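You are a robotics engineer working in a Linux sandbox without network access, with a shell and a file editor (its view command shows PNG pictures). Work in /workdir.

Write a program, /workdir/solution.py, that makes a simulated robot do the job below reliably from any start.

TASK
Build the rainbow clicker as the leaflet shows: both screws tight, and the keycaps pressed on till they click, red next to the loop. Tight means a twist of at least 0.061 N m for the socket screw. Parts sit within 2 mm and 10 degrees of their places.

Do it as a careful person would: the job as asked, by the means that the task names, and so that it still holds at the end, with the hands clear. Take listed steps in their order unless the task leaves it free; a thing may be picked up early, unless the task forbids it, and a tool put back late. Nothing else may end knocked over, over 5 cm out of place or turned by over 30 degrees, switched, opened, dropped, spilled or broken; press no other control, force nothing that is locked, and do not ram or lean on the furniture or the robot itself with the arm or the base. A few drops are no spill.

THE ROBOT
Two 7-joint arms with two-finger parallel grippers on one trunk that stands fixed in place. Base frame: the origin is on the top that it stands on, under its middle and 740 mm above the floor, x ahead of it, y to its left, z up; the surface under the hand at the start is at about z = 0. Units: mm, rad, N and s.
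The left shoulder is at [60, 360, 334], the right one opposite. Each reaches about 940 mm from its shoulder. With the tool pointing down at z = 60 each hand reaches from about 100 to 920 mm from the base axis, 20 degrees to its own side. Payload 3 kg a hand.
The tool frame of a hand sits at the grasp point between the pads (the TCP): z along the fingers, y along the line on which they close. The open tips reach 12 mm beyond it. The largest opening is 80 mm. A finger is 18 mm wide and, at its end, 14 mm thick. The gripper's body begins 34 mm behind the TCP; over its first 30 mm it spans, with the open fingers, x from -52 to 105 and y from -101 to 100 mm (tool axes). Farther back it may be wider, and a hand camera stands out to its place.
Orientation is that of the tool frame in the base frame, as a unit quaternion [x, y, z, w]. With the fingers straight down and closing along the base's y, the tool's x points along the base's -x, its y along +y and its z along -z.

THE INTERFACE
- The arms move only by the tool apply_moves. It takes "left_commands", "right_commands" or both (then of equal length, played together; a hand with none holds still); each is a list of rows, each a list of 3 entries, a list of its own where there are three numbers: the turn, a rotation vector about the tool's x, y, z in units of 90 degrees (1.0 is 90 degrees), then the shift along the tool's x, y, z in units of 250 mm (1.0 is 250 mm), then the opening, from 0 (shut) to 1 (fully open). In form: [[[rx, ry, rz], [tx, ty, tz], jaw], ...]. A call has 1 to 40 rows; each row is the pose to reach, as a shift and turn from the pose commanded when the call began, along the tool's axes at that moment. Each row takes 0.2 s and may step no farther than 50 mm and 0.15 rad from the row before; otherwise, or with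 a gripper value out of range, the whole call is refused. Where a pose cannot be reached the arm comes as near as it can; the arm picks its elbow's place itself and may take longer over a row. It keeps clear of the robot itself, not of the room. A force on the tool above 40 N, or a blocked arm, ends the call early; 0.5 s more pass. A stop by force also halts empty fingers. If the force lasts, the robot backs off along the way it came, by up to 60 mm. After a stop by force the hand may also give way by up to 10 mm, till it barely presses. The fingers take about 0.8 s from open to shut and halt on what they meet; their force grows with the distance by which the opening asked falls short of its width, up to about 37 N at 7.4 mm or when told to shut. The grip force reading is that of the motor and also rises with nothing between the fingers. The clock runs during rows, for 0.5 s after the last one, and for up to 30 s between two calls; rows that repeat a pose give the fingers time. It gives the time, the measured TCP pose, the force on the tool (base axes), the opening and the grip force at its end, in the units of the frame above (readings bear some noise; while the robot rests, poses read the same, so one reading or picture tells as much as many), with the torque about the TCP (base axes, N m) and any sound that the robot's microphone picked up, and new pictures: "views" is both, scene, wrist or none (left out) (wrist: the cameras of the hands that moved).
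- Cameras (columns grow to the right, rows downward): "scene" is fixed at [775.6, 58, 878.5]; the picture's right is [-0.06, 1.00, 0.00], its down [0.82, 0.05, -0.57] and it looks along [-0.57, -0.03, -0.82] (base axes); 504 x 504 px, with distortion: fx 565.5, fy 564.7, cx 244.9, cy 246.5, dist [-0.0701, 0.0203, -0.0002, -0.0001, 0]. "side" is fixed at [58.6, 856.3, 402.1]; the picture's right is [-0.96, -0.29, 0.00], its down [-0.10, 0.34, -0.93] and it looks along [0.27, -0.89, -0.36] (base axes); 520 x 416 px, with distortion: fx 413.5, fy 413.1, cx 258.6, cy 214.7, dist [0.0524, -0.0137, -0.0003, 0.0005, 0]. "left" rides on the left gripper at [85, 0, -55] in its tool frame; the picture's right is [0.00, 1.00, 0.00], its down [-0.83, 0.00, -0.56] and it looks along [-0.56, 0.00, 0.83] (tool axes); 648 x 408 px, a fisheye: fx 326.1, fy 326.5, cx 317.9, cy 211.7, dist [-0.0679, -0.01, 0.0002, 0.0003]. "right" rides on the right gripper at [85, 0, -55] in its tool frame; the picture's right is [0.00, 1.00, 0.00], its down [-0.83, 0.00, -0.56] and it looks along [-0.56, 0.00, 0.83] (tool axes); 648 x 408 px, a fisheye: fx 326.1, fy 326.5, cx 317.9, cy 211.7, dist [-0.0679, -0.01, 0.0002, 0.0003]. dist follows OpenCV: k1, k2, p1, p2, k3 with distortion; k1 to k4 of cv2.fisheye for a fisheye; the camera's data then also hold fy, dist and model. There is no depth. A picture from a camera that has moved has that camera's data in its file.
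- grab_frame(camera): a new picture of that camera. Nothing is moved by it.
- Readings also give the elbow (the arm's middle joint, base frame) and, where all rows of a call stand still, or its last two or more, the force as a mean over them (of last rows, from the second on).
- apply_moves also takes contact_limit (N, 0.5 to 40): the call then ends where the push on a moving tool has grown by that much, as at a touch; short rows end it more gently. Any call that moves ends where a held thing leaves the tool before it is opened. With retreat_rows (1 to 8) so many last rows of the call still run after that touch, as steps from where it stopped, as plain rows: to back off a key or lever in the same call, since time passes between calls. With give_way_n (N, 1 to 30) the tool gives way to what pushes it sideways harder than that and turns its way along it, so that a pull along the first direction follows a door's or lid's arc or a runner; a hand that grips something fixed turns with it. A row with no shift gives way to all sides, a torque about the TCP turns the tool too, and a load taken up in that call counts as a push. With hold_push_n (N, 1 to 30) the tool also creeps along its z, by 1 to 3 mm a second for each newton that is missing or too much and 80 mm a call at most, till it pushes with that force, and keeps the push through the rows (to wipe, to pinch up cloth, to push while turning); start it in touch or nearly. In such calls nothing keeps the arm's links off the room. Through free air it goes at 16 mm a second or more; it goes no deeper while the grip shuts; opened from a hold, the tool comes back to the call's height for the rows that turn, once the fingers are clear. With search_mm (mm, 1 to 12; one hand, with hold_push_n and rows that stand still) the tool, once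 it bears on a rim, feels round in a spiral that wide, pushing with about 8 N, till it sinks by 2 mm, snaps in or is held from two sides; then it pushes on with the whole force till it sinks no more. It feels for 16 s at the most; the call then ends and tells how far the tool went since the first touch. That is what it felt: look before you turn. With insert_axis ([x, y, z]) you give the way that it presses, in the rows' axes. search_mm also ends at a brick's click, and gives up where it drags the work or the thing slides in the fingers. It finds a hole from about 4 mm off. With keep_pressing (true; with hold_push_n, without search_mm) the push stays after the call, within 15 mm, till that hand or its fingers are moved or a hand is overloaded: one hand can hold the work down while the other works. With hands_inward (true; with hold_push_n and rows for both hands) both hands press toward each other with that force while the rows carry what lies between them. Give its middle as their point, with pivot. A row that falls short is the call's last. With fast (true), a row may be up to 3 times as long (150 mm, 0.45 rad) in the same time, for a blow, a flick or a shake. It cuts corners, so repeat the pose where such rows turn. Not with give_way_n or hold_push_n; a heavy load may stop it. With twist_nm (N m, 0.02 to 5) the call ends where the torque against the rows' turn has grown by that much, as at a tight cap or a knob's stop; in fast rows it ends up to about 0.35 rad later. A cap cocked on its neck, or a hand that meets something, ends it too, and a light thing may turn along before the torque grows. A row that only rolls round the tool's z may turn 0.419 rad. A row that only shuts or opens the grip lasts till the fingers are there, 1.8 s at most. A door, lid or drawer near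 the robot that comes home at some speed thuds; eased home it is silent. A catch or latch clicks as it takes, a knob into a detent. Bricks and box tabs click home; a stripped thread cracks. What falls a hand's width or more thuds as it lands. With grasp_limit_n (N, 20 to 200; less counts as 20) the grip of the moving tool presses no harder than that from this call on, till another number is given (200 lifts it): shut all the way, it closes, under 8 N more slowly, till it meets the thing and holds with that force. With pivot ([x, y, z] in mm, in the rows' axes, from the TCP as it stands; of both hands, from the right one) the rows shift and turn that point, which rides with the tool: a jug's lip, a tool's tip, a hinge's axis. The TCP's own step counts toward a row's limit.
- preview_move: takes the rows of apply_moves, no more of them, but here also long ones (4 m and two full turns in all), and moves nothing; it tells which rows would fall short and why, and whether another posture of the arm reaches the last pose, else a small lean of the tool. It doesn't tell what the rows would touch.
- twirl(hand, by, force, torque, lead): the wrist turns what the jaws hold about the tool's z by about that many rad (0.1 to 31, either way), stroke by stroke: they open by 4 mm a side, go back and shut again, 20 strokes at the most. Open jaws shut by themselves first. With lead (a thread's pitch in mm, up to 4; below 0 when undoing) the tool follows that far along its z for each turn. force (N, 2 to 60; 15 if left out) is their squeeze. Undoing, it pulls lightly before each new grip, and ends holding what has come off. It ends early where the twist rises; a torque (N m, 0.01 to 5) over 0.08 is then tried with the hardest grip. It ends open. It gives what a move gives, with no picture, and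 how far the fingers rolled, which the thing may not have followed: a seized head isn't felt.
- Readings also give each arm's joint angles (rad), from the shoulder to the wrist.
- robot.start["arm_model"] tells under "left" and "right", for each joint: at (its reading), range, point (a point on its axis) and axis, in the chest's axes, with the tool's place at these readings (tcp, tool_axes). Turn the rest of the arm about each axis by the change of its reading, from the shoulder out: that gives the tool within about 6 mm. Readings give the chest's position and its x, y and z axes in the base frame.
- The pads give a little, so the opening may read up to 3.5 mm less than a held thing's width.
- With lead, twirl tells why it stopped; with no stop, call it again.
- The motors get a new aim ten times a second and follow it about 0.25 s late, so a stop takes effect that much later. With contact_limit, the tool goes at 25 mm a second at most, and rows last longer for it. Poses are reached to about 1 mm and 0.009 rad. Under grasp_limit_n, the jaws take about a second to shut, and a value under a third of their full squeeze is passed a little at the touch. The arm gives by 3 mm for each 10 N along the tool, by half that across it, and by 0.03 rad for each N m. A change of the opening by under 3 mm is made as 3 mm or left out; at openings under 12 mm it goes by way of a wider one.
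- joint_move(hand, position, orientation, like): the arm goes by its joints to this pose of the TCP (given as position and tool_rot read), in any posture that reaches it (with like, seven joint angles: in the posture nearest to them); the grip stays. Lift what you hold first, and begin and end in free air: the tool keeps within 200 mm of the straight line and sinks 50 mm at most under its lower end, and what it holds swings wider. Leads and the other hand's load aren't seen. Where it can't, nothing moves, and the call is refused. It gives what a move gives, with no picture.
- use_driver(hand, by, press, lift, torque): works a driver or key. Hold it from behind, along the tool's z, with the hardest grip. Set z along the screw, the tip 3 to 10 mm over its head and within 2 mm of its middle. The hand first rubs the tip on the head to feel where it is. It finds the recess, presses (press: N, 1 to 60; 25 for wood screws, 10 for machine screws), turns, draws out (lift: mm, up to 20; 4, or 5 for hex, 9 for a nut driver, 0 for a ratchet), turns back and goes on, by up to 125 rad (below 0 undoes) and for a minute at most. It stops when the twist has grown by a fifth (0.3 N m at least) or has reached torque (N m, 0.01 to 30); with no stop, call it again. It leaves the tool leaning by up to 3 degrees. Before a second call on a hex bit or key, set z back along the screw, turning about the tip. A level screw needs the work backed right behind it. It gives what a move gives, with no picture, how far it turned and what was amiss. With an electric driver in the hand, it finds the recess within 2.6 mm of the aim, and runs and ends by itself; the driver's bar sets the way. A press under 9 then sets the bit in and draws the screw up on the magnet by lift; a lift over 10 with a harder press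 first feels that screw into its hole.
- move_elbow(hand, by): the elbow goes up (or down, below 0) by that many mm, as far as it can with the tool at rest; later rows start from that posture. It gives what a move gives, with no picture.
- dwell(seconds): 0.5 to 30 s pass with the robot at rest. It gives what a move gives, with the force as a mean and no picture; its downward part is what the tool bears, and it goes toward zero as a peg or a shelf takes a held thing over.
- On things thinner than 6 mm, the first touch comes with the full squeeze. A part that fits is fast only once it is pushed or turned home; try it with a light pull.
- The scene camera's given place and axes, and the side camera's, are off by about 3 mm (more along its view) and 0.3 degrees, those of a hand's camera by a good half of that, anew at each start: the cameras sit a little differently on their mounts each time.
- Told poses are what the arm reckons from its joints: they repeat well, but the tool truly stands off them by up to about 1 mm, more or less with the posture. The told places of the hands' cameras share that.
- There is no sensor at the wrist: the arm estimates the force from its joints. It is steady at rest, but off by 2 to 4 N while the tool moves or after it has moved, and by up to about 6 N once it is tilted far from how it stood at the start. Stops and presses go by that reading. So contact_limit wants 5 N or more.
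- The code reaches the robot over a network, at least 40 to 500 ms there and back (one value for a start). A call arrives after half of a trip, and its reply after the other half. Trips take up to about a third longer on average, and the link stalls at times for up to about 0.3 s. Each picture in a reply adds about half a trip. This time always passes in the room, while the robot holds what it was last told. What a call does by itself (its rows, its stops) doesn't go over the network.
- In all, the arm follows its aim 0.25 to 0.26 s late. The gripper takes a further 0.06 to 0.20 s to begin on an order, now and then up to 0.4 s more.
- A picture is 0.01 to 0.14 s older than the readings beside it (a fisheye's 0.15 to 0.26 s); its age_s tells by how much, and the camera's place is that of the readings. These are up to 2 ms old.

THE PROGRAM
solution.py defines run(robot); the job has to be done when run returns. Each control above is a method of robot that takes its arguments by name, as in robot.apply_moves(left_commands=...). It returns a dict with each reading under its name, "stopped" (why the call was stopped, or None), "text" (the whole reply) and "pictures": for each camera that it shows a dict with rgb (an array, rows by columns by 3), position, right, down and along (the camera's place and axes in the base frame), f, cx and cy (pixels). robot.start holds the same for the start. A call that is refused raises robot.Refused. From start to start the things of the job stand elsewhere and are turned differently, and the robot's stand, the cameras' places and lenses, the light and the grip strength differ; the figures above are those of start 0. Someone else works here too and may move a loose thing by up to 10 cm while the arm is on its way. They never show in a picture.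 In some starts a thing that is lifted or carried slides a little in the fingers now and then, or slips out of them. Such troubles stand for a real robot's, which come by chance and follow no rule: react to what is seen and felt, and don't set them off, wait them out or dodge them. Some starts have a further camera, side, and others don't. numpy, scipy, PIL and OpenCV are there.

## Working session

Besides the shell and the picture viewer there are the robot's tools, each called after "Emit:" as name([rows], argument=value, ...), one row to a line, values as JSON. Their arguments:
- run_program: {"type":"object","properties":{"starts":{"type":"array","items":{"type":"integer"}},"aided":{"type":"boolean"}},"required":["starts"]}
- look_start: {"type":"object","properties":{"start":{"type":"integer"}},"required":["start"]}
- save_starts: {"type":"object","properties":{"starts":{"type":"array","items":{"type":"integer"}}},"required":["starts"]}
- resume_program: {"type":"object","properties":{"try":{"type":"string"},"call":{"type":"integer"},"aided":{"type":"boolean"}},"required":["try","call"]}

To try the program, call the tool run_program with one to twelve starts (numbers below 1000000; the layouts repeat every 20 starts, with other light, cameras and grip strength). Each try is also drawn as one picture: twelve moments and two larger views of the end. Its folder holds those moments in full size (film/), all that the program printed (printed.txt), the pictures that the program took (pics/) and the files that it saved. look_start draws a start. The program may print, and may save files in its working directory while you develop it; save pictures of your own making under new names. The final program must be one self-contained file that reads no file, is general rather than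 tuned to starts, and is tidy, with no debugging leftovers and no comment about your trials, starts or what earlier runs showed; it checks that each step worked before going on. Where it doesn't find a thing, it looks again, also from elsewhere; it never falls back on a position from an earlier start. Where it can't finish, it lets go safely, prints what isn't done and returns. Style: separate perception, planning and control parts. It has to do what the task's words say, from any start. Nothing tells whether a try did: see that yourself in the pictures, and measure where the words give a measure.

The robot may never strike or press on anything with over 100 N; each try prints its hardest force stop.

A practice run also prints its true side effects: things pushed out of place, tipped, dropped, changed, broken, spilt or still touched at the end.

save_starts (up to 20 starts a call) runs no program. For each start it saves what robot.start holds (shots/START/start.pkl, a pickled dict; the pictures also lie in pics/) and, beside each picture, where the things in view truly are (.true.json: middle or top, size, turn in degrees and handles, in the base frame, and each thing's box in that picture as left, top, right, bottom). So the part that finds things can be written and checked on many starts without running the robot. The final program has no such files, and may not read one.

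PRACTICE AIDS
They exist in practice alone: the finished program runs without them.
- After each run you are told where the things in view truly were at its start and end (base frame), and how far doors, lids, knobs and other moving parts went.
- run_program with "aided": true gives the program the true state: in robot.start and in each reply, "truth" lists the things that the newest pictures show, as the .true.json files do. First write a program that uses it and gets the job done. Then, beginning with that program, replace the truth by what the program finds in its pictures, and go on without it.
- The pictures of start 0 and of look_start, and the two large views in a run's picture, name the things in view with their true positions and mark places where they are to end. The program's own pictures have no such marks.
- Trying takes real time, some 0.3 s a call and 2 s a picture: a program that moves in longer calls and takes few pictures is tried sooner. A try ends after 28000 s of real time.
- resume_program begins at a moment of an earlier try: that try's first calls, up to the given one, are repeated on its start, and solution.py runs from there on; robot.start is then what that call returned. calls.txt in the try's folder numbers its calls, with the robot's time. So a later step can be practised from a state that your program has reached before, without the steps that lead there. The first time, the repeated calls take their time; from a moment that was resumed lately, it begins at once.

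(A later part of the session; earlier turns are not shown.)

```bash
cd /workdir && cat src/8_steps.py
```

```text
# ======================================================================================
# The job: taking parts and putting them down
# ======================================================================================

# Where to try, in this order, round a place at which something does not go in.
PROBES = np.vstack([np.zeros(3), ring(1, 0, 4)[[0, 2, 1, 3]], ring(2, 0, 2), square(2, 0)])


class Handler(Scout):
    """Takes parts, measures how they sit in the fingers, and puts them down."""

    def __init__(self, robot):
        super().__init__(robot)
        self.fees = {kind: {(hand, kind.holds[0]): 0 for hand in HANDS} for kind in [*STOCK, DRIVER]}

    @property
    def loaded(self):
        """The arm that holds a part, if any."""
        return next((arm for arm in self.arms.values() if arm.load), None)

    def holds(self, kind):
        return self.loaded is not None and self.loaded.load.kind is kind

    def fetch(self, kind, tasks):
        """Takes a part in the hold that its tasks need, laying it down on the way if it lies badly."""
        fees = self.fees[kind] = self.handling.fees(kind, tasks)
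        arm = self.loaded
        if arm:
            fee = self.handling.least_cost(tasks(arm.hand, arm.load))
            if arm.load.chances > 0 and fee < min(fees.values(), default=np.inf) + 50:
                return arm
            self.put_down(arm)
        if not fees:
            raise NoWay(f"neither hand can bring the {kind.name} to its place")
        for _ in range(5):
            part = self.locate(kind)
            if self.seize(part) or (self.examine_neighbours(part) and self.seize(part)):
                part.chances = 2
                return self.loaded
            if part.ready and kind not in STOCK:
                raise NoWay(f"found no way to take the {kind.name}")
            self.shift(part)
        raise Setback(f"cannot get the {kind.name} to lie well")

    def seize(self, part):
        """Takes a part in its final hold, if it lies well for that."""
        grasps = self.handling.final_grasps(part, self.fees[part.kind]) if part.ready else []
        try:
            way = self.pilot.take(grasps, f"take the {part.kind.name}", 110 if part.kind in STOCK else np.inf)
        except NoWay:
            return False
        self.pick(part, *way)
        return True

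    def shift(self, part):
        """Takes a part in any hold and puts it down where it lies better. If that is hard, makes room for it."""
        grasps, part.backing = self.handling.interim_grasps(part), 0.7 * part.backing
        others = {replace(option, cost=option.cost + 130): other for other in self.world.neighbours(part)
                  if other.measured for option in itertools.islice(self.handling.interim_grasps(other), 10)}
        for _ in range(4):
            try:
                option, arm = self.pilot.take([*itertools.islice(grasps, 30), *others], f"get at the {part.kind.name}")
            except NoWay:
                continue
            self.pick(others.get(option, part), option, arm)
            return self.put_down(arm)
        if self.world.floor(part.place) > self.world.table and norm(from_base(part.place)) < 102:
            return self.shove_mat(part.place)
        raise NoWay(f"cannot get at the {part.kind.name}")

    def shove_mat(self, place):
        """Pushes a place on the mat away from an arm's base, once the parts in the mat's way are laid aside."""
        if self.loaded:
            self.put_down(self.loaded)
        for _ in range(7):
            part = next((part for kind in STOCK for part in self.world.loose(kind)
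                         if self.world.beyond_mat(part.place, 45) and (part.backing > 0.6 or not part.measured)), None)
            if part and self.examine(part):
                self.shift(part)
        option, arm = self.pilot.take(self.handling.shoves(place), "push the mat")
        _, start, end = option.poses
        arm.settle(start, tolerance=1)
        self.shaken = True
        arm.nudge(end.p - start.p, pace=3, contact_limit=22)
        arm.nudge(0.2 * (start.p - end.p))
        arm.nudge(UP * 35)
        self.find_case_again()
        self.first_views = self.survey(stray=False)

    def pick(self, part, option, arm):
        kind, (above, grasp) = part.kind, option.poses
        view = arm.look()
        seen, score = refit([view], kind, part.pose)
        if view.sees(part.place) and score < 0:
            self.handling.failures.append(grasp)
            raise Setback(f"the {kind.name} is no longer where it was")
        if part.ready and grasp.R[2, 2] < -0.97 and kind not in (SCREW, DRIVER) and score > kind.convincing / 2:
            above, grasp, part.pose = (seen @ part.pose.inverse @ pose for pose in (above, grasp, part.pose))
        arm.move(above)
        arm.settle(grasp)
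        if part.ready and arm.pose.p[2] > grasp.p[2] + 2.5:
            raise Bump(f"the fingers do not get down to the {kind.name}")
        if kind is SCREW and part.flat:
            arm.press(2.5)
            part.pose = part.pose.shifted(UP * np.clip(arm.lowest - self.world.floor(part.place), -1.5, 1.5))
            arm.nudge(0.5 * UP)
        arm.grip(0.0)
        part.backing, part.measured, part.flat, part.chances = 2.0, False, False, 0
        if not 2.5 < arm.width < option.opening - 3:
            self.handling.failures.append(grasp)
            part.backing = self.trust(kind, part.place)
            self.dead_ends.append((kind, part.place))
            for neighbour in self.world.neighbours(part):
                neighbour.measured = False
            raise Setback(f"missed the {kind.name}")
        arm.load, part.held = part, squeezed(kind, arm.pose.inverse @ part.pose)
        arm.move(above, reach=10)
        if kind is DRIVER:  # its tip has to clear the holder however far it slides in the fingers
            arm.nudge(UP * 30, pace=10)

    def put_down(self, arm):
        """Frees a hand: the screwdriver goes back in its holder, the plate on its rest, the others on a free spot."""
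        part = arm.load
        if part.kind is DRIVER:
            with suppress(NoWay, BadHold):
                return self.stow(arm)
        if part.kind is TOP_PLATE:
            options = self.handling.homings(arm.hand, part)
        else:
            options = self.handling.releases(arm.hand, part, round(arm.width), self.fees[part.kind])
        option, _ = self.pilot.take(options, f"lay the {part.kind.name} down")
        arm.settle(option.poses[1].shifted(3 * UP), tolerance=1.5)
        arm.press(4)
        self.handling.failures.append(option.poses[1])
        self.let_go(arm)
        if part.kind in STOCK:
            self.wipe_off(arm, part)

    def wipe_off(self, arm, part):
        """Feels whether a part that was let go clings to a pad, and if so pushes it off on a screw stand."""
        for _ in range(3):
            arm.grip(0.0)
            if arm.width < 2.5:
                return
            options = [option for stand in self.world.kit(SCREW_STANDS + UP * 13)
                       for option in self.handling.touches(stand, [arm.hand], arm.width + 10)]
            option, _ = self.pilot.take(options, f"wipe the {part.kind.name} off")
            arm.settle(option.poses[1], tolerance=1)
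            arm.press(11)
            part.pose, part.measured = part.kind.posed(arm.pose.p, np.eye(3)), False
            arm.nudge(UP * 35)

    def stow(self, arm):
        """Stands the screwdriver in its holder."""
        driver, holder = arm.load, self.world.holder
        option, _ = self.pilot.take(self.handling.homings(arm.hand, driver), "reach the holder")
        view = arm.look()
        self.measure_hold(driver, [view])
        seen = align([view], HOLDER, sweep([view], HOLDER, holder, 9), LEVEL)
        if edge_share([view], HOLDER, seen) > 0.55 and agreement([view], HOLDER, seen)[0] > 0.1:
            holder = seen
        home = Pose(holder.p, option.poses[1].R @ driver.held.R)
        self.feel_in(arm, home.shifted(UP * 10) @ driver.held.inverse, depth=HOLDER_HEIGHT - 6, spread=1.5)
        arm.press(12)
        self.let_go(arm, rise=50)
        driver.pose, driver.flat = home, True

    def let_go(self, arm, rise=28.0):
        part, arm.load = arm.load, None
        part.pose, part.held = arm.pose @ part.held, None
        arm.grip(max(arm.width + 9, 16))
        arm.nudge(UP * rise)
        part.clicked, arm.clicked = arm.clicked and part.kind in CAPS, False
        return part

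    def measure_hold(self, part, views):
        """Measures a held part in the last of some views, and rules it out of them all."""
        kind, pose = part.kind, fit_hold(views[-1], part.kind, part.held)
        if pose is None:
            raise BadHold(f"the {kind.name} has slid in the fingers")
        part.held = views[-1].tool.inverse @ pose
        for view in views:
            view.cover(kind.boxes(view.tool @ part.held, 0.5))

    def feel_in(self, arm, tool, depth, spread):
        """Lowers the held part by `depth` into its seat, trying a little aside where it meets the rim."""
        mouth = tool.p[2] + depth
        for offset in spread * PROBES:
            arm.settle(tool.shifted(tool.levelled().R @ offset + UP * (depth + 1.5)))
            for level in sorted({mouth - min(depth, 3), tool.p[2]}, reverse=True):
                arm.press(arm.pose.p[2] - level + 1)
                if arm.pose.p[2] > level + 1.4:
                    break
            else:
                return
            arm.nudge(UP * (mouth + 2 - arm.pose.p[2]))
        self.handling.failures.append(tool)
        raise Setback(f"the {arm.load.kind.name} does not go in")

    def recover(self, setback):
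        """Gets the hands off the table after a setback, and takes note of what they have lost or run into."""
        arm, bumped = self.loaded, isinstance(setback, Bump) and self.loop_side is not None
        if bumped:
            self.handling.failures += self.pilot.latest[:2]
        if arm:
            arm.grip(0.0)
        if arm and arm.width < 2:
            part = self.let_go(arm, rise=15)
            part.pose = part.kind.standing(part.pose, self.world.floor(part.place))
            self.shaken |= part.kind not in STOCK
            return
        self.shaken |= bumped
        if arm:
            if arm.load.chances > 0 and isinstance(setback, NoWay):
                self.handling.handicaps[arm.hand] += 100
            arm.load.chances -= 2 if isinstance(setback, (BadHold, NoWay)) else 1
            arm.nudge(UP * 15)
            return
        for arm in self.arms.values():
            if arm.pose.p[2] < 150:
                if arm.opening == 0:
                    arm.grip(max(arm.width + 8, 14))
                arm.nudge(UP * 30)
        if isinstance(setback, NoWay) and self.pilot:
            with suppress(Setback):
                self.pilot.park()


# ======================================================================================
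# The job: the steps of the leaflet
# ======================================================================================

# Heights above the top of the case.
SWITCH_SEAT, CAP_SEAT = -5.0, 11.0
LOOSE_SCREW, TIGHT_SCREW = -0.3, -4.5
SOCKET_DEPTH = 3.5
DRIVEN_TIP = TIGHT_SCREW + 16.8 - SOCKET_DEPTH
# The least twist that the arm can tell from its own friction, well above what makes a screw tight (N m).
FIRM_TWIST = 0.25


class Job(Handler):
    """Builds the clicker step by step, checking each step."""

    def measure_case(self, views):
        case = fit_case(views, clicker_shape(self.world.parts, self.world.surface), self.world.case)
        if case is None or apart(case, self.world.case) > 3:
            self.shaken = True
            raise Setback("the case is not where it was")
        self.world.move_case(case)

    def aim(self, arm, tasks, asides=(0,)):
        """Brings the held part over its task and measures both there; gives the tool's poses for the task."""
        part, hold = arm.load, arm.load.held
        option, _ = self.pilot.take(tasks(arm.hand, part), f"bring the {part.kind.name} to its place")
        seats = [self.world.case.inverse @ pose @ part.held for pose in option.poses[1:]]
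        views = []
        for aside in asides:
            if aside:
                arm.move(option.poses[0] @ Pose([0, aside, 0]))
            views.append(arm.look())
        self.measure_hold(part, views)
        if norm(part.held.p - hold.p) > 20:
            raise BadHold(f"the {part.kind.name} has swung in the fingers")
        self.measure_case(views)
        return [self.world.case @ seat @ part.held.inverse for seat in seats]

    def sits(self, views, kind, seat):
        """Whether the views show a part of this kind in a seat."""
        pose = self.world.case @ seat
        if kind is SCREW:
            return screw_lean(views, self.world.case, seat) is not None
        if kind is TOP_PLATE:
            seen, score = refit(views, kind, pose)
        else:
            shape = Shape(standing_out(kind, BASE, self.world.surface - seat.p[2]), pitch=kind.shape.pitch)
            seen = align(views, shape, pose, LEVEL)
            score = agreement(views, shape, seen)[0]
        return score > 0.7 * kind.convincing and norm(seen.p - pose.p) < 2

    def confirm(self, part, seat, views):
        """Checks by its click or by eye, from up to four sides, that a part sits in a seat, and takes note of it."""
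        while not (part.clicked or views and self.sits(views[-1:], part.kind, seat)):
            if len(views) == 4:
                return False
            views.append(self.view(self.handling.looks(part.place, views, [part]), f"the {part.kind.name}"))
        part.seat, part.pose = seat, self.world.case @ seat
        self.note(part.kind, [])
        return True

    def build_in(self, insert, seat, kind):
        """Puts a part in a seat. A small one that was lost over the seat may sit in it already."""
        for part in self.world.loose(kind) if kind in STOCK else ():
            over = not part.measured and norm((part.pose.p - self.world.case(seat.p))[:2]) < 8
            if over and self.confirm(part, seat, []):
                return
        arm = insert(kind, seat)
        if not self.confirm(self.let_go(arm), seat, [arm.look()]):
            raise Setback(f"the {kind.name} does not sit in its place")

    def make_way(self):
        """Slides the mat a little away from the robot if an arm's base leaves no room to turn a screw."""
        for x in SCREW_HOLES:
            for _ in range(5):
                fees = self.handling.fees(DRIVER, partial(self.handling.strokes, [x, 0, DRIVEN_TIP]))
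                place = self.world.case([x, 0, 0])
                if min(fees.values(), default=np.inf) < 110 or not any(self.handling.shoves(place)):
                    break
                try:
                    self.shove_mat(place)
                except NoWay as setback:
                    self.recover(setback)

    def insert_switch(self, kind, seat):
        tasks = partial(self.handling.placings, seat, 28)
        arm = self.fetch(kind, tasks)
        self.feel_in(arm, *self.aim(arm, tasks), depth=5, spread=1.2)
        return arm

    def insert_plate(self, kind, seat):
        tasks = partial(self.handling.placings, seat, 26)
        arm = self.fetch(kind, tasks)
        tool, = self.aim(arm, tasks, (-45, 45))
        arm.move(tool.shifted(UP * 20))
        self.feel_in(arm, tool, depth=5, spread=1.2)
        return arm

    def insert_screw(self, kind, seat):
        """Sets a screw's tip in its hole in the plate, through which it drops when let go."""
        tasks = partial(self.handling.placings, raised(seat, PLATE_SEAT), 12)
        arm = self.fetch(kind, tasks)
        tool, = self.aim(arm, tasks, (10,))
        arm.move(tool.shifted(UP * 12))
        self.feel_in(arm, tool.shifted(-UP * 3), depth=3, spread=0.7)
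        return arm

    def insert_cap(self, kind, seat):
        """Sets a keycap on its stem, feeling for that if the cap stands high, and presses it down."""
        tasks = partial(self.handling.placings, seat, 24)
        arm = self.fetch(kind, tasks)
        tool, = self.aim(arm, tasks)
        arm.settle(tool.shifted(UP * 5))
        arm.press(5.5)
        if arm.pose.p[2] > tool.p[2] + 1.6 and not arm.clicked:
            arm.feel_round()
        arm.press_till_click()
        return arm

    def straighten(self, screw, lean):
        """Pinches the head of a screw that is caught aslant in its hole, so that it drops in."""
        options = [replace(option, cost=option.cost - 60 * abs(option.poses[0].R[:, 1] @ unit(lean)))
                   for option in self.handling.touches(screw.pose(UP * 12.5), HANDS, 22.0)]
        option, arm = self.pilot.take(options, "straighten the screw")
        arm.settle(option.poses[1])
        arm.grip(0.0)
        arm.grip(18.0)
        arm.nudge(UP * 25)

    def fit_screw(self, x):
        """Sets a screw in its hole, unless one is there, and sees to it that it stands straight."""
        seat = Pose([x, 0, LOOSE_SCREW])
        if not self.world.seated(SCREW, x):
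            self.build_in(self.insert_screw, seat, SCREW)
        screw, = self.world.seated(SCREW, x)
        for pinches in range(3):
            views = []
            for _ in range(2):
                views.append(self.view(self.handling.looks(screw.place, views, [screw]), "the screw"))
            self.measure_case(views)
            lean = screw_lean(views, self.world.case, seat)
            if lean is not None and norm(lean) < 2.2:
                screw.measured = True
                return
            if lean is None or pinches == 2:
                break
            self.straighten(screw, lean)
        screw.seat, screw.measured = None, lean is not None
        raise Setback("the screw does not stand in its hole")

    def measure_tip(self, arm, tool, spot):
        """Sets the driver's tip down on a spot of the plate to feel its height, then measures it there by eye."""
        driver = arm.load
        arm.settle(tool.shifted(spot + UP * 9 - tool(driver.held.p)), tolerance=2)
        for _ in range(3):
            height = arm.pose.p[2]
            arm.press(6.5)
            if height - arm.pose.p[2] < 5:
                break
        tip = along_sight(arm.pose(driver.held.p), arm.pose(CAMERA_PLACE), spot[2])
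        driver.held = swung(driver.held, arm.pose.inverse(tip))
        arm.nudge(UP * 3.5)
        view = arm.look()
        driver.held = swung(driver.held, view.tool.inverse(fit_tip(view, view.tool @ driver.held)))
        view.cover(DRIVER.boxes(view.tool @ driver.held, 0.5))
        arm.nudge(UP * 13)
        self.measure_case([view])

    def stroke(self, arm, start, angle):
        """Sets the driver in, turns it and comes back. Gives the tip's height and whether the screw stood firm."""
        tip = arm.load.held.p
        arm.settle(start, tolerance=0.4)
        arm.nudge(-UP * 7, pace=2.5)
        if start.p[2] - arm.pose.p[2] > 6.6:
            raise Setback("the key misses the screw")
        firm = (arm.spin(tip, strides(0, angle, 0.28), twist_nm=FIRM_TWIST)
                and arm.spin(tip, strides(0, 0.5, 0.1), twist_nm=FIRM_TWIST))
        height = self.world.case.inverse(arm.pose(tip))[2]
        # A key that is wedged in its socket lifts the work with it; a wiggle lets that drop.
        back = [0, 0] + firm * [-0.06, -0.12, -0.18, -0.09, 0, 0.06, 0.12, 0]
        back += list(strides(0, -arm.turned_from(start), 0.42))
        arm.spin(tip, back, rises=np.minimum(3.5 * np.arange(1, len(back) + 1), 7))
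        return height, firm

    def tighten(self, x):
        """Turns a screw till it is down and has stood firm against two strokes."""
        tasks = partial(self.handling.strokes, [x, 0, DRIVEN_TIP])
        if self.loaded and self.loaded.load.chances <= 0:
            self.put_down(self.loaded)
        if not any(part.measured for part in self.world.seated(SCREW, x)) and not self.holds(DRIVER):
            self.fit_screw(x)
        screw, = self.world.seated(SCREW, x)
        arm = self.fetch(DRIVER, tasks)
        screw.measured = False
        poses = self.aim(arm, tasks)
        sixths, socket = len(poses) - 1, self.world.case.inverse @ poses[0] @ arm.load.held
        self.measure_tip(arm, poses[0], self.world.case([x - 13 * np.sign(x), 0, PLATE_SEAT]))
        tool = self.world.case @ socket @ arm.load.held.inverse
        arm.move(tool.shifted(UP * 14))
        lowest, firm, misses = [DRIVEN_TIP + LOOSE_SCREW - TIGHT_SCREW], 0, 0
        while firm < 2:
            start = tool.shifted(0.8 * PROBES[misses % 5] + UP * (lowest[-1] + 5 - DRIVEN_TIP))
            height, stood = self.stroke(arm, start, stroke_angle(sixths))
            misses += height > lowest[-1] + 1.5
            lowest.append(np.clip(height, DRIVEN_TIP, lowest[-1]))
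            firm += stood and height < DRIVEN_TIP + 2.5
            if firm < 2 and len(lowest) > 28 // sixths and lowest[-28 // sixths] - lowest[-1] < 0.3:
                self.handling.failures.append(tool)
                raise Setback("the screw does not turn")
        screw.seat = Pose([x, 0, TIGHT_SCREW])
        arm.load.chances = 2
        arm.nudge(UP * 20)

    def return_driver(self):
        if self.loaded:
            self.put_down(self.loaded)
        for _ in range(3):
            driver = self.locate(DRIVER)
            if driver.ready:
                return
            self.shift(driver)
        raise Setback("the screwdriver does not stay in its holder")

    def fit_cap(self, kind):
        """Presses a keycap on; if it has not clicked while it was held, once more with the fingertips."""
        if not self.world.seated(kind):
            self.build_in(self.insert_cap, Pose([-self.loop_side * POCKETS[CAPS.index(kind)], 0, CAP_SEAT]), kind)
        cap, = self.world.seated(kind)
        if not cap.clicked:
            top = cap.pose(2 * kind.middle)
            option, arm = self.pilot.take(self.handling.touches(top, HANDS, 4.0), f"press the {kind.name}")
            arm.settle(option.poses[1].shifted(UP * 4), tolerance=1)
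            arm.press(4)
            arm.press_till_click()
            arm.nudge(UP * 25)
            cap.clicked, arm.clicked = arm.clicked, False
        if not cap.clicked:
            cap.seat, cap.measured, cap.flat = None, True, True
            raise Setback(f"the {kind.name} does not click")

    def steps(self):
        yield "finding the kit", self.learn_table
        yield "making room for the screwdriver", self.make_way
        for number, x in enumerate(POCKETS, 1):
            yield f"switch {number}", partial(self.build_in, self.insert_switch, Pose([x, 0, SWITCH_SEAT]), SWITCH)
        yield "the top plate", partial(self.build_in, self.insert_plate, Pose(UP * PLATE_SEAT), TOP_PLATE)
        for number, x in enumerate(SCREW_HOLES, 1):
            yield f"screw {number}", partial(self.fit_screw, x)
        for number, x in enumerate(SCREW_HOLES, 1):
            yield f"tightening screw {number}", partial(self.tighten, x)
        yield "putting the screwdriver back", self.return_driver
        for kind in CAPS:
            yield f"the {kind.name}", partial(self.fit_cap, kind)
        yield "checking that the screwdriver still stands", self.return_driver

    def attempt(self, step, patience=14):
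        """Does a step, trying anew after each setback as long as the patience lasts."""
        if self.handling:
            self.handling.handicaps = dict.fromkeys(HANDS, 0)
        while True:
            try:
                if self.shaken:
                    self.find_case_again()
                return step()
            except Setback as setback:
                self.recover(setback)
                patience -= setback.weight
                if patience <= 0:
                    raise

    def withdraw(self):
        """Puts down whatever is still held and takes the hands clear."""
        if self.loaded:
            self.put_down(self.loaded)
        if self.pilot:
            self.pilot.park()

    def abandon(self):
        """Lowers whatever is still held till it touches something, and lets go of it there."""
        arm = self.loaded
        if arm:
            lowest = min(arm.lowest, (arm.pose @ arm.load.held)(arm.load.kind.corners)[:, 2].min())
            arm.nudge(UP * (self.world.table - lowest), pace=15, contact_limit=7)
            self.let_go(arm, rise=80)

    def build(self):
        steps = list(self.steps())
        try:
            while steps:
                self.attempt(steps[0][1])
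                steps.pop(0)
            print("The clicker is built.")
        except Setback as setback:
            print(f"Gave up: {setback}. Not done: {', '.join(name for name, _ in steps)}.")
        try:
            self.shaken = False
            self.attempt(self.withdraw, patience=6)
        except Setback as setback:
            print(f"The hands are not parked: {setback}.")
            self.abandon()


def run(robot):
    Job(robot).build()
```

```bash
cd /workdir && head -12 runs/054_start169/log.txt | cut -c1-260; echo; head -10 runs/054_start176/log.txt | cut -c1-260; echo; dev/t.sh 054:164 1560 1620 240; echo; dev/t.sh 054:171 1200 1350 200; cat src/7_job.py
```

```text
   0.0 STEP 0 <lambda>  real 0
  98.8   take touch the case left c0 [253.37  22.42  26.42] y89.2 t180.0 [ 0.3  0.3  0.6  2.7 -0.8  0.3  0. ] cpu0.0
 104.3     press 6 went 3.2 to 28.38 [2.  2.2 2.8] 12.4
 106.2   felt left 0.58 case z 14.62
 120.4   take touch the case right c0 [253.37  22.42  26.42] y-90.8 t180.0 [ 0.3  0.4  0.7  2.6 -0.8  0.4  0.1] cpu0.1
 124.8    STOP right the force on the tool passed its limit at 40 N (the readings are from after the stop) None [ 1.9 -1.1  1. ] 11.6
 124.8     press 6 went 2.8 to 28.78 [ 1.9 -1.1  1. ] 11.6
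 126.7   felt right 0.98 case z 14.62
 126.7   loop [np.float64(0.8), np.float64(0.22)]
 126.7 kit [253.47  22.42  -0.6 ] y-90.8 t0.0 top[343.  21.]0.00 red[ 316. -178.]0.89 ora[ 236. -266.]0.87 yel[ 316. -134.]0.89 gre[ 230. -136.]0.88 blu[ 306. -242.]0.85 pur[ 172. -152.]0.84 swi[254. 194.]0.65 swi[454. 216.]0.64 swi[416.  48.]0.64 swi[210. 134
 126.7 STEP 0 make_way  real 122
 126.7 STEP 1 build_in switch real 148

   0.0 STEP 0 <lambda>  real 0
  79.3   take touch the case left c0 [255.91  46.72  28.88] y-89.4 t180.0 [-0.1  0.4  0.9  2.7 -1.   0.3 -3. ] cpu0.0
  82.8    STOP left the force on the tool passed its limit at 40 N (the readings are from after the stop) None [ 1.9 -0.8 -0.7] 12.4
  82.8     press 6 went 2.3 to 28.42 [ 1.9 -0.8 -0.7] 12.4
  84.3   felt left 0.56 case z 17.08
  94.2    change True 10s
 100.4   take touch the case right c0 [255.91  46.72  28.88] y90.6 t180.0 [ 0.9  0.3  0.2  2.5 -0.2  0.3 -3.5] cpu0.2
 105.1     press 6 went 2.2 to 28.52 [ 1.3  0.6 -0.2] 12.0
 106.6   felt right 0.61 case z 17.08
 106.6   loop [np.float64(0.79), np.float64(0.21)]

1560.1 STEP 18 fit_cap purple keycap real 1900
1562.8 take see purple keycap right c0 [234.41 -215.18 51.96] y-120.0 t150.0 [1.2 0.1 -0.4 2.9 -0.2 0.7 -0.1]
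1567.0 take see purple keycap right c51 [252.15 -158.07 69.03] y-150.0 t120.0 [1.1 0.5 -0.4 2.4 0.3 1.4 -0.1]
1567.9 fit purple keycap [122, 123] [211.14 -254.38 6.33] y148.3 t0.0 s0.86 True TRUE [-0.1 -0.6 -0.8] y148.0 t0
1582.4 change True 14s
1583.8 take take purple keycap right c34 [211.14 -254.38 21.33] y58.3 t180.0 [0.6 0.2 -0.3 2.9 -2.4 -0.1 -1.4]
1584.7 pick v124 d [-0.19 -0.35 -0.] [-0. 0. 0.2] ag0.77 es0.81 TRUE [-0.3 -0.3 -0.8] y148.0 t0
1593.3 STOP right force on tool passed its limit at 40 N (the readings are from after stop) None [-0.4 0.5 -0.4] 21.4
1593.3 grip 21.4 [-0.4 0.5 -0.4] 27.4
1596.7 take bring purple keycap to its place right c-9 [253.91 -117.19 48.31] y83.9 t179.9 [1.4 0.4 -0.7 2.5 -2.5 -0.4 -1.2]
1597.7 fit_hold v125 d [-0.76 -0.2 -0.] [0. -0. -0.] ag0.54 es0.44 TRUE [-0.6 0.4 -0.7] y174.0 t0
1597.7 fit_case v125 [0.1 -0.01 -0.26] ag0.52 es0.49
1607.0 press 5.5 went 3.5 to 42.67 [1.2 -0.6 0.4] 21.4
1609.5 HEARD right None snap [1.5 -2.2 13.] 21.4
1610.5 click True at 41.47
1614.7 STEP 19 return_driver real 1951

1207.0 spin [94.3 0.4 9.8] 3.0 -> [94.3 0.3 9.1] [-1. -1. 2.] 4.34 
1215.0 spin [94.1 0.1 9.3] 1.3 -> [93.6 0. 9.4] [1. -1. -3.] 0.88 STOP
1216.3 spin [93.6 0. 9.4] -2.9 -> [93.8 -0.3 9.4] [-1. -0. -4.] 0.17 STOP
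1226.5 spin [94. -0.2 9.3] 4.3 -> [93.9 -0.3 9.2] [-1. -2. -2.] 0.12 STOP
1227.9 spin [93.9 -0.3 9.2] -2.2 -> [93.7 -0.5 9.2] [-1. 0. -1.] 0.21 STOP
1232.0 STEP 12 return_driver real 1436
1235.8 take reach holder right c-9 [421.22 -223.03 88.82] y-84.0 t179.5 [0.7 -0.1 -0.4 2.8 -0.1 0.5 -1.2]
1236.6 fit_driver v116 (([0., 0., 0.]), ([0., 0., 0.]), 'TRUE [-0.3 -0.1 -0.7] y-84.0 t0')
1236.6 stow v116 d [-0.27 -0.02 -0.] [0. 0. -0.2] ag0.48 es0.86 
1240.1 STOP right held thing left tool None [-1.3 -1.8 -1.2] 0.0
1240.1 press 5.78 went 6.3 to 118.99 [-1.3 -1.8 -1.2] 0.0
1242.0 STOP right force on tool changed by as much as was asked None [0.9 0.5 -2.8] 0.0
1242.0 press 24.48 went 1.5 to 117.49 [0.9 0.5 -2.8] 0.0
1248.9 press 5.78 went 5.7 to 119.59 [0.1 -1.1 -3.1] 0.0
1250.8 STOP right force on tool changed by as much as was asked None [-1.2 0.1 -1.9] 0.0
1250.8 press 25.08 went 2.2 to 117.39 [-1.2 0.1 -1.9] 0.0
1255.8 press 5.58 went 4.9 to 120.19 [-1.5 -1.9 -2.9] 0.0
1257.6 STOP right force on tool changed by as much as was asked None [0.8 0.4 -1.6] 0.0
1257.6 press 25.68 went 2.8 to 117.39 [0.8 0.4 -1.6] 0.0
1263.9 press 5.48 went 5.2 to 119.79 [0.5 -3.5 -3.4] 0.0
1265.8 STOP right force on tool changed by as much as was asked None [-0.6 -0.4 -0.9] 0.0
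1265.8 press 25.28 went 2.4 to 117.39 [-0.6 -0.4 -0.9] 0.0
1271.2 press 5.38 went 5.0 to 119.89 [-0.6 -2.7 -0.5] 0.0
1273.2 STOP right force on tool changed by as much as was asked None [-0.3 -1.8 1.5] 0.0
1273.2 press 25.38 went 2.3 to 117.59 [-0.3 -1.8 1.5] 0.0
1280.4 press 6.38 went 7.4 to 118.49 [0.1 -1.9 -3.8] 0.0
1282.2 STOP right force on tool changed by as much as was asked None [0.8 -0.6 -0.7] 0.0
1282.2 press 23.98 went 1.1 to 117.39 [0.8 -0.6 -0.7] 0.0
1287.0 press 5.28 went 4.8 to 119.99 [0. -1.7 -2.3] 0.0
1289.0 STOP right force on tool changed by as much as was asked None [-0.2 -3.2 -0.9] 0.0
1289.0 press 25.48 went 2.5 to 117.49 [-0.2 -3.2 -0.9] 0.0
1293.8 press 5.58 went 5.6 to 119.49 [0.1 -3.8 -0.4] 0.0
1295.7 STOP right force on tool changed by as much as was asked None [-1.8 -2.5 -0.5] 0.0
1295.7 press 24.98 went 2.0 to 117.49 [-1.8 -2.5 -0.5] 0.0
1300.5 press 5.38 went 5.3 to 119.59 [-0.6 -2.1 -2.4] 0.0
1302.3 STOP right force on tool changed by as much as was asked None [0.9 -1.7 -0.2] 0.0
1302.3 press 25.08 went 2.4 to 117.19 [0.9 -1.7 -0.2] 0.0
1309.6 press 5.28 went 5.3 to 119.49 [0.1 0.3 -3.1] 0.0
1311.5 STOP right force on tool changed by as much as was asked None [1. -1.1 -1.7] 0.0
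1311.5 press 24.98 went 2.1 to 117.39 [1. -1.1 -1.7] 0.0
1316.3 press 5.48 went 6.4 to 118.59 [-0.4 -1.4 -3.5] 0.0
1317.9 STOP right force on tool passed its limit at 40 N (the readings are from after stop) None [-0.2 -1.4 -2.3] 0.0
1317.9 press 24.08 went 1.0 to 117.59 [-0.2 -1.4 -2.3] 0.0
1318.8 SETBACK screwdriver does not go in v116
1319.6 grip 0.0 [0.8 -0.6 -4.6] 34.6
1332.6 fit_case v119 [-0.13 0.37 -0.08] ag0.70 es0.82
1341.0 take see screwdriver right c3 [441.22 -223.06 133.31] y180.0 t180.0 [0.4 -0. -0.1 2.7 0. 0.4 0.3]
1344.6 take see screwdriver right c3 [411.22 -205.74 133.31] y-60.0 t180.0 [0.5 -0.1 -0.1 2.8 -0. 0.4 -1.7]
1345.4 fit_standing_driver v121 d [-0.05 -0.11 0.] [-0.1 0.1 -2.] ag0.73 es0.59 TRUE [-0.1 -0.4 0.1] y-86.0 t3
1345.4 fit_standing_driver v121 d [-3.84 -4.5 0.35] [-2.8 0.9 -0.9] ag0.61 es0.46 TRUE [-5.4 -1.4 -0.7] y-86.0 t3
1345.4 fit_standing_driver v121 d [3.02 -3.02 0.73] [-0.2 -2.2 1.7] ag0.54 es0.38 TRUE [-2.8 -5.9 -1.] y-86.0 t3
1345.4 fit_standing_driver v121 d [8.88 5.17 -0.51] [5.2 -3.3 3.5] ag0.63 es0.39 TRUE [0.7 -4.9 -0.8] y-86.0 t3
1345.4 fit_standing_driver v121 d [-0.06 4.14 -0.35] [2.1 1.1 -0.2] ag0.46 es0.37 TRUE [6.5 -0.9 -1.2] y-86.0 t3
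1345.4 fit_standing_driver v121 d [-3.8 5.23 -0.91] [1.7 3.2 -1.9] ag0.46 es0.33 TRUE [2.3 4.2 -1.] y-86.0 t3
1345.4 fit_standing_driver v121 d [-3.62 1.87 0.19] [0.6 2.2 0.1] ag0.51 es0.39 TRUE [-4.3 4.5 -1.2] y-86.0 t3
1345.4 STEP 13 fit_cap red keycap real 1537
1348.0 take see red keycap right c0 [348. -151.18 48.94] y-90.0 t150.0 [0.8 0.3 -0. 2.6 -0.6 0.7 -0.3]
# ======================================================================================
# The job: finding things
# ======================================================================================

# Camera places (for the left hand) and tilts from which the whole table is seen.
SURVEY = [(400, 400, 380, 34), (270, 300, 370, 42), (270, 150, 370, 48), (400, 110, 380, 32)]
# The hand's yaws and tilts for seeing the case from all round.
KIT_LOOKS = np.array([(0, 0), (-80, 10), (0, 40), (90, 0), (170, 10)]) * DEG
# How much more than convincing the fit of a dull part has to be as long as there are other places to look.
CAUTION = 0.07


class Scout:
    """Takes the cameras round the table and keeps the model of the room up to date."""

    def __init__(self, robot):
        self.arms = {hand: Arm(robot, hand) for hand in HANDS}
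        chest = Pose(robot.start["chest position"], turn(turn_vector(np.transpose(robot.start["chest axes"]))))
        self.chains = {hand: Chain(robot.start["arm_model"][hand], chest) for hand in HANDS}
        self.world = self.handling = self.pilot = self.loop_side = None
        self.first_views, self.dead_ends, self.surveys = [], [], 0
        self.shaken = False  # whether the mat may have slid

    def survey_poses(self, hand, stray=False):
        """The poses of a survey. Stray ones look from somewhat elsewhere each time."""
        aside = stray * leaning(2.4 * self.surveys)[:, 0]
        for x, y, z, tilt in SURVEY:
            axes = tool_axes(0.3 * aside[1], tilt * DEG)
            yield Pose([x, y * SIDE[hand], z] + 30 * aside - axes @ CAMERA_PLACE, axes)

    def first_survey(self):
        for arm in self.arms.values():
            above = raised(arm.pose, 345)
            arm.follow([between(arm.pose, above), between(above, parking(arm.hand))])
        self.first_views = []
        for hand in ("left", "right"):
            for pose in self.survey_poses(hand, self.surveys > 0):
                self.arms[hand].move(pose)
                self.first_views.append(self.arms[hand].look())
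            if hand == "left":
                self.arms[hand].move(parking(hand))
        self.surveys += 1
        return list(self.first_views)

    def survey(self, stray):
        views = []
        for hand in sorted(HANDS, key=lambda hand: hand != self.pilot.active):
            for pose in self.survey_poses(hand, stray):
                with suppress(NoWay):
                    views.append(self.view([Option(0, hand, [pose], 80.0)], "the table"))
        self.surveys += 1
        return views

    def view(self, options, what):
        _, arm = self.pilot.take(options, f"see {what}")
        view = arm.look()
        if arm.load:
            view.cover(arm.load.kind.boxes(view.tool @ arm.load.held, 2))
        return view

    def kit_views(self, hand, looks):
        views = []
        for yaw, tilt in looks:
            with suppress(NoWay):
                views.append(self.view(self.handling.overviews(hand, -SIDE[hand] * yaw, tilt), "the kit"))
        return views

    def fit_kit(self, views, plate, case, height_slack):
        """Measures the kit and the cameras; gives the kit's frame and the top plate's pose."""
        (plate, case), mounts = calibrate(views, [PLATE, case_shape()], [plate, case], height_slack)
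        kit = Pose([*case.p[:2], (case.p[2] - CASE_HEIGHT + plate.p[2] - PLATE_REST[2]) / 2], leaning(case.yaw))
        for hand, arm in self.arms.items():
            own = [view for view in views if view.hand == hand]
            arm.mount, arm.gains = mounts[hand], arm.gains * white_balance(own, kit)
            for view in own:
                arm.corrected(view)
        return kit, Pose([*plate.p[:2], kit.p[2] + PLATE_REST[2]], plate.R)

    def furnish(self, world, plate, views, active):
        """Takes up a new model of the room, with the parts that the views show."""
        world.parts = [Part(TOP_PLATE, plate, measured=True, flat=True)]
        planner = Planner(self.chains, world)
        self.world, self.handling, self.pilot = world, Handling(planner), Pilot(self.arms, planner, active)
        for kind in STOCK:
            self.note(kind, sightings(views, kind, world))

    def feel_case(self, hand):
        """How much higher than it looks a hand feels the top of the case to be."""
        option, arm = self.pilot.take(self.handling.touches(self.world.case.p, [hand], 12.0), "touch the case")
        arm.settle(option.poses[1].shifted(UP * 3), tolerance=1)
        arm.press(6)
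        error = arm.lowest - self.world.case.p[2]
        arm.nudge(UP * 25)
        return error

    def learn_table(self):
        views = self.first_survey()
        plate = spot_plate(views, 18)
        if plate is None:
            raise Setback("cannot find the kit")
        plate = search(views, PLATE, [plate], lattice(*[np.arange(-4, 5)] * 2, np.arange(-8, 9, 2)))[0]
        kit, plate = self.fit_kit(views, plate, plate @ Pose(UP * CASE_HEIGHT - PLATE_REST), 50)
        scenery = find_leaflet(views, kit), find_cloths(views, kit)
        self.furnish(World(kit, *scenery), plate, views, "right")
        for hand in ("right", "left"):
            views += self.kit_views(hand, KIT_LOOKS)
        kit, plate = self.fit_kit(views, plate, self.world.case, 50)
        self.world.move_kit(kit)
        self.world.move_case(kit.shifted(UP * CASE_HEIGHT))
        errors = []
        for hand in ("left", "right"):
            with suppress(NoWay):
                errors.append(self.feel_case(hand))
        rise = UP * np.mean([error for error in errors if abs(error) < 2.8] or [0])
        kit, plate = self.fit_kit(views, plate.shifted(rise), self.world.case.shifted(rise), 0.02)
        self.furnish(World(kit, *scenery), plate, views, self.pilot.active)
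        self.loop_side = loop_side(views, self.world.case)

    def find_case_again(self):
        views, shape = [], clicker_shape(self.world.parts, self.world.surface)
        for looks, span in ((KIT_LOOKS[:3], 45), (KIT_LOOKS[3:], 110)):
            views += self.kit_views(self.pilot.active or "left", looks)
            case = views and fit_case(views, shape, self.world.case, span)
            if case:
                self.shaken = False
                return self.world.move_case(case)
        raise Lost("cannot find the case")

    def trust(self, kind, place):
        """What is left of the trust in a place after the times that no such part was to be had there."""
        return 0.6 ** sum(other is kind and norm(place - at) < 20 for other, at in self.dead_ends)

    def note(self, kind, seen):
        """Takes the likeliest of the sightings and of the known loose parts of a kind as its parts."""
        parts = self.world.loose(kind)
        for place, backing in seen:
            if all(norm((place - part.place)[:2]) > 14 for part in parts):
                parts.append(Part(kind, kind.posed(place, np.eye(3)), backing * self.trust(kind, place)))
        others = [part for part in self.world.parts if part not in parts]
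        missing = STOCK.get(kind, 1) - sum(part.kind is kind for part in others)
        spare = 2 if missing and kind in (SWITCH, SCREW) else 0
        self.world.parts = others + sorted(parts, key=lambda part: -part.backing)[:missing + spare]

    def leads(self, kind):
        """Sightings to follow up in turn, each time with less caution: those noted, then those of fresh surveys."""
        yield [], CAUTION
        for stray, caution in ((False, CAUTION), (True, CAUTION / 2), (True, 0)):
            views = self.survey(stray)
            yield sightings(views, kind, self.world, tight=True, before=self.first_views), caution
            yield sightings(views, kind, self.world, tight=stray), caution

    def locate(self, kind):
        """Finds a loose part of a kind and measures how it lies. The screwdriver is first looked for in its holder."""
        for seen, caution in self.leads(kind):
            if kind is DRIVER and not any(part.flat for part in self.world.loose(kind)):
                self.world.parts.append(Part(kind, self.world.holder, 3.0, flat=True))
            for _ in range(3 if seen else 6):
                if seen:
                    self.note(kind, seen)
                part = max(self.world.loose(kind), key=lambda part: part.backing, default=None)
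                if part and self.examine(part, caution):
                    self.note(kind, [])
                    return part
        raise Lost(f"cannot find the {kind.name}")

    def examine(self, part, caution=CAUTION):
        """Looks at a part from close by. If it is not there, notes what is to be seen round about."""
        kind, place, views, near = part.kind, part.place, [], []
        enough = kind.convincing + (0 if kind in CAPS else caution)
        while len(views) < 4:
            views.append(self.view(self.handling.looks(place, views, [part]), f"the {kind.name}"))
            if len(views) < (2 if kind.faces else 3):
                continue
            (pose, score), flat = refit(views, kind, part.pose) if part.flat else (None, 0), True
            if score > enough:
                break
            seen = sightings(views[-2:], kind, self.world, place, 70, tight=True)
            near = [at for at, _ in seen if norm((at - place)[:2]) < 30] or near
            if near:
                pose, score, flat = fit_part(views, kind, min(near, key=lambda at: norm(at - place)), self.world)
            if score < kind.convincing / 2 or (flat and score > kind.convincing + 0.1):
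                break
        known = self.world.seated(kind) + [other for other in self.world.loose(kind) if other.measured]
        if score > enough and all(other is part or norm(pose(kind.middle) - other.place) > 6 for other in known):
            part.backing = part.backing if part.measured else max(part.backing, 1.0)
            part.pose, part.flat, part.measured = pose, flat, True
            self.world.make_room(part.place)
            return True
        self.dead_ends.append((kind, place))
        self.handling.failures += [view.tool for view in views]
        self.world.parts.remove(part)
        seen = sightings(views[-2:], kind, self.world, place, 140, tight=kind not in CAPS)
        self.note(kind, [(at, 0.8 * backing) for at, backing in seen if backing > 0.35])
        return False

    def examine_neighbours(self, part):
        """Measures the parts round a part that are known only roughly; tells whether there were any."""
        rough = [other for other in self.world.neighbours(part) if not other.measured]
        for other in rough:
            if other in self.world.parts:
                with suppress(NoWay):
                    self.examine(other)
        return bool(rough)
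```

```bash
cd /workdir && cat src/6_control.py
```

```text
# ======================================================================================
# Control
# ======================================================================================

class Setback(Exception):
    """A step did not work out; it may when tried anew."""
    weight = 1  # how much of the patience for a step it uses up


class Lost(Setback):
    """A part is nowhere to be seen."""
    weight = 5


class NoWay(Setback):
    """The arms cannot get to a pose."""
    weight = 2


class Bump(Setback):
    """An arm has met something on its way."""


class BadHold(Setback):
    """A part does not sit in the fingers as it should."""


class Arm:
    """Commands to one arm, and its newest readings."""

    def __init__(self, robot, hand):
        self.robot, self.hand, self.reply = robot, hand, robot.start
        self.opening = min(80.0, self.width)
        self.load = None
        self.clicked = False  # whether a keycap was heard to click since this was last reset
        self.mount, self.gains = np.zeros(6), np.ones(3, np.float32)

    def reading(self, name):
        return np.array(self.reply[f"{self.hand}_{name}"], float)

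    @property
    def pose(self):
        return Pose(self.reading("position"), Rotation.from_quat(self.reading("tool_rot")).as_matrix())

    @property
    def joints(self):
        return self.reading("joint angles")

    @property
    def width(self):
        return float(self.reading("grip_width"))

    @property
    def lowest(self):
        """The height of the fingers' lowest corner."""
        return min(box.points()[:, 2].min() for box in finger_boxes(self.pose, self.width))

    def rows(self, steps):
        """Poses in the frame of the pose last commanded, as rows whose turns run on without a jump."""
        rows, last = [], np.zeros(3)
        for step in steps:
            vector = turn_vector(step.R)
            last = min((vector + k * 2 * np.pi * unit(vector) for k in (0, -1, 1)), key=lambda v: norm(v - last))
            rows.append([(last / (90 * DEG)).tolist(), (step.p / 250).tolist(), self.opening / 80])
        return {f"{self.hand}_commands": rows}

    def play(self, steps, **options):
        self.reply = self.robot.apply_moves(**self.rows(steps), **options)
        self.clicked |= any(sound in str(self.reply.get("heard")) for sound in ("snap", "click"))
        return self.reply["stopped"]

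    def run(self, poses, **options):
        """Goes through close poses in free air."""
        origin = self.pose
        while poses:
            steps = [origin.inverse @ pose for pose in poses[:40]]
            steps = list(itertools.takewhile(lambda step: norm(turn_vector(step.R)) < 3, steps))
            stopped = self.play(steps, **options)
            if stopped:
                raise Bump(f"the {self.hand} arm was stopped: {stopped}")
            origin, poses = poses[len(steps) - 1], poses[len(steps):]
        miss = self.pose.twist_to(origin)
        if norm(miss[:3]) > 8 or norm(miss[3:]) > 0.08:
            raise NoWay(f"the {self.hand} arm fell short")

    def follow(self, legs):
        """Goes along legs, resting at the corners; an empty hand turns twice as fast."""
        poses = []
        for leg in legs:
            brisk = self.load is None and norm(leg[-1].p - leg[0].p) < 25 * len(leg)
            poses += poses[-1:] + (leg[::-2][::-1] if brisk else leg)
        self.run(poses, fast=self.load is None)

    def move(self, target, reach=45.0):
        self.run(between(self.pose, target, reach=reach))

    def settle(self, target, tolerance=0.3):
        """Goes to a pose, slowly at the end, and takes out what friction leaves of the error at the load's tip.

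        A tool that comes down on something stays there.
        """
        way, tip, commanded = target.p - self.pose.p, self.load.held.p if self.load else np.zeros(3), target.p[2]
        near = target.shifted(-way * min(1, 3.9 / (norm(way) + 1e-9)))
        self.run(between(self.pose, near, reach=5) + between(near, target, reach=1.4), contact_limit=22)
        for _ in range(4):
            if self.pose.p[2] > commanded + 2.2 and self.reading("contact_force")[2] > 6:
                return self.ease(commanded)
            miss, skew = target(tip) - self.pose(tip), self.pose.twist_to(target)[3:]
            skew *= np.abs(skew) > 0.012
            if np.abs(miss * [1, 1, 0.6]).max() <= tolerance and not skew.any():
                return
            commanded += 0.7 * miss[2]
            if self.play([Pose(tip).nudged(0.7 * np.r_[miss @ self.pose.R, skew]) @ Pose(-tip)]):
                return

    def nudge(self, shift, pace=8.0, **options):
        """Shifts the commanded pose, whatever the tool bears on."""
        count = int(norm(shift) / pace) + 1
        return self.play([Pose(shift @ self.pose.R * k / count) for k in range(1, count + 1)], **options)

    def press(self, depth):
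        """Pushes down lightly by that much and takes back what the tool did not go."""
        goal = self.pose.p[2] - depth
        if not self.nudge(-UP * depth, pace=max(1.5, depth / 12), contact_limit=20):
            self.ease(goal)

    def ease(self, commanded):
        """Takes the load off a tool that was sent down to a height and did not get there."""
        stuck = self.pose.p[2] - commanded
        if stuck > 0.9:
            self.nudge(UP * (stuck - 0.6), pace=4.0)

    def feel_round(self):
        """Bears down lightly and circles till the load sinks off the rim that it stands on."""
        self.play([BASE] * 2, hold_push_n=8, search_mm=2.5, insert_axis=(-UP @ self.pose.R).tolist())

    def press_till_click(self):
        """Pushes down harder and harder, up to about 35 N."""
        commanded = self.pose.p[2]
        for step in (3, 2, 2, 2, 1.5, 1.5, 1.5, 1.5):
            if self.clicked or norm(self.reading("contact_force")) > 32:
                break
            commanded -= step
            if self.nudge(-UP * step, pace=1.5):
                return
        self.ease(commanded)

    def spin(self, tip, angles, rises=0.0, **options):
        """Turns the tool clockwise about the upright line through a point of its frame, a row to each angle."""
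        down = -UP @ self.pose.R
        steps = [Pose(tip - down * rise, turn(down * angle)) @ Pose(-tip) for angle, rise in np.broadcast(angles, rises)]
        stopped = self.play(steps, fast=True, **options)
        if stopped and "torque" not in stopped:
            raise Bump(f"the {self.hand} arm was stopped: {stopped}")
        return bool(stopped)

    def turned_from(self, pose):
        """How far the tool is turned clockwise from a pose, as seen from above."""
        return (pose.yaw - self.pose.yaw + 0.5) % (2 * np.pi) - 0.5

    def change_posture(self, target, posture):
        try:
            self.reply = self.robot.joint_move(hand=self.hand, position=target.p.tolist(), like=posture.tolist(),
                                               orientation=Rotation.from_matrix(target.R).as_quat().tolist())
        except self.robot.Refused:
            return False
        if self.reply["stopped"]:
            raise Bump(f"the {self.hand} arm was stopped: {self.reply['stopped']}")
        return True

    def raise_elbow(self):
        with suppress(self.robot.Refused):
            self.reply = self.robot.move_elbow(hand=self.hand, by=150)

    def can_pass(self, poses):
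        """Asks the robot whether its own joints and links let the tool through these poses."""
        origin = self.pose.inverse
        steps = [origin @ pose for pose in poses[::-(len(poses) // 20 + 1)][::-1]]
        try:
            reply = self.robot.preview_move(**self.rows(steps))
        except self.robot.Refused:
            return False
        return f"{self.hand} hand would fall short" not in reply

    def grip(self, opening):
        self.opening = opening
        self.play([BASE])

    def look(self):
        self.play([BASE], views="wrist")
        return self.corrected(View(self.reply["pictures"][self.hand], self.hand, self.pose, self.width))

    def corrected(self, view):
        view.correct(self.mount, self.gains)
        return view


class Pilot:
    """Takes the arms to where the planner's options begin, one arm at a time."""

    def __init__(self, arms, planner, active):
        self.arms, self.planner, self.active = arms, planner, active
        self.latest = []  # the poses of the option last set out for
        self.trail = []  # where the active arm has stopped since it was parked

    def effort(self, option):
        arm, goal = self.arms[option.hand], option.poses[0]
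        twist = arm.pose.twist_to(goal)
        return (option.cost + 2 * norm(twist[3:]) + 0.005 * norm(twist[:3])
                + 0.11 * max(0, -SIDE[option.hand] * goal.p[1]) + 10 * (self.active == OTHER[option.hand]))

    def take(self, options, what, limit=np.inf):
        """Goes to the first pose of the best option that can be reached; gives that option and its arm."""
        if self.active and self.planner.chains[self.active].swivel(self.arms[self.active].joints) > 150:
            self.arms[self.active].raise_elbow()
        order = itertools.count()
        queue = sorted((self.effort(option), next(order), option, None, False)
                       for option in options if self.arms[OTHER[option.hand]].load is None)
        while queue and queue[0][0] < limit:
            cost, _, option, posture, anew = heapq.heappop(queue)
            if posture is None:
                for posture, anew in itertools.product(self.planner.postures(option.hand, option.poses), (0, 1)):
                    extra = self.planner.chains[option.hand].strain(posture) + 12 * anew
                    heapq.heappush(queue, (cost + extra, next(order), option, posture, anew))
                continue
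            with suppress(NoWay):
                self.latest = option.poses
                if (not anew or self.change_posture(option, posture)) and self.travel(option, posture):
                    self.trail.append(option.poses[0])
                    return option, self.arms[option.hand]
        raise NoWay(f"found no way to {what}")

    def clear_fingers(self, arm, opening):
        """Raises an empty hand till its fingers are free to move to another opening."""
        room = self.planner.room(arm.hand)
        bodies = [hand_body(round(width)) for width in np.linspace(arm.width, opening, 4)]
        for rise in range(0, 121, 15):
            if all(room.gap(body, arm.pose.shifted(UP * rise), 3) >= 3 for body in bodies):
                return rise and arm.nudge(UP * rise, pace=15)

    def plans(self, finder, option, posture):
        arm = self.arms[option.hand]
        if arm.load:
            body = hand_body(arm.width, arm.load.kind, arm.load.held)
        else:
            body = hand_body(option.opening or arm.opening)
            self.clear_fingers(arm, option.opening or arm.opening)
        for route in finder(option, posture, arm.pose, arm.joints, body):
            if self.active == OTHER[option.hand]:
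                self.park()
            yield route

    def set_out(self, arm, option, route):
        self.active = option.hand
        if arm.load is None:
            arm.opening = option.opening or arm.opening
        arm.follow(route.legs)
        return all(self.assume(arm, posture) for posture in route.postures)

    def travel(self, option, posture):
        arm = self.arms[option.hand]
        for route in itertools.islice(self.plans(self.planner.routes, option, posture), 3):
            if arm.can_pass(sum(route.legs, []) + self.planner.onward(option.poses)):
                return self.set_out(arm, option, route)
        return False

    def change_posture(self, option, posture):
        arm = self.arms[option.hand]
        for route in self.plans(self.planner.changes, option, posture):
            if norm(arm.pose.p - route.legs[-1][-1].p) < 10 or arm.can_pass(sum(route.legs, [])):
                return self.set_out(arm, option, route)
        return False

    def assume(self, arm, posture):
        """Takes an arm to a posture in short moves of its joints, and in still shorter ones if the robot refuses."""
        chain = self.planner.chains[arm.hand]
        for stride in (0.7, 0.35, 0.17):
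            change = np.abs(posture - arm.joints)
            count = int(max(*change[:6], change[6] / 2) / stride) + (change.max() > 0.08)
            if all(arm.change_posture(chain.forward(step)[0], step)
                   for step in np.linspace(arm.joints, posture, count + 1)[1:]):
                return True
        return False

    def park(self):
        """Takes the arm that is out back to its side and usual posture, if need be by the way that it came."""
        if self.active is None:
            return
        arm, target, usual = self.arms[self.active], parking(self.active), self.planner.usual[self.active]
        stops = [Option(200 * index, arm.hand, [pose]) for index, pose in enumerate([target, *self.trail[-5:-1]])]
        while stops:
            try:
                stops = stops[:stops.index(self.take(stops, "park")[0])]
            except NoWay:
                raise Setback(f"the {arm.hand} arm cannot get out of the way") from None
        if np.abs(arm.joints - usual).max() > 0.3:
            arm.change_posture(target, usual)
        self.active, self.trail = None, []
```

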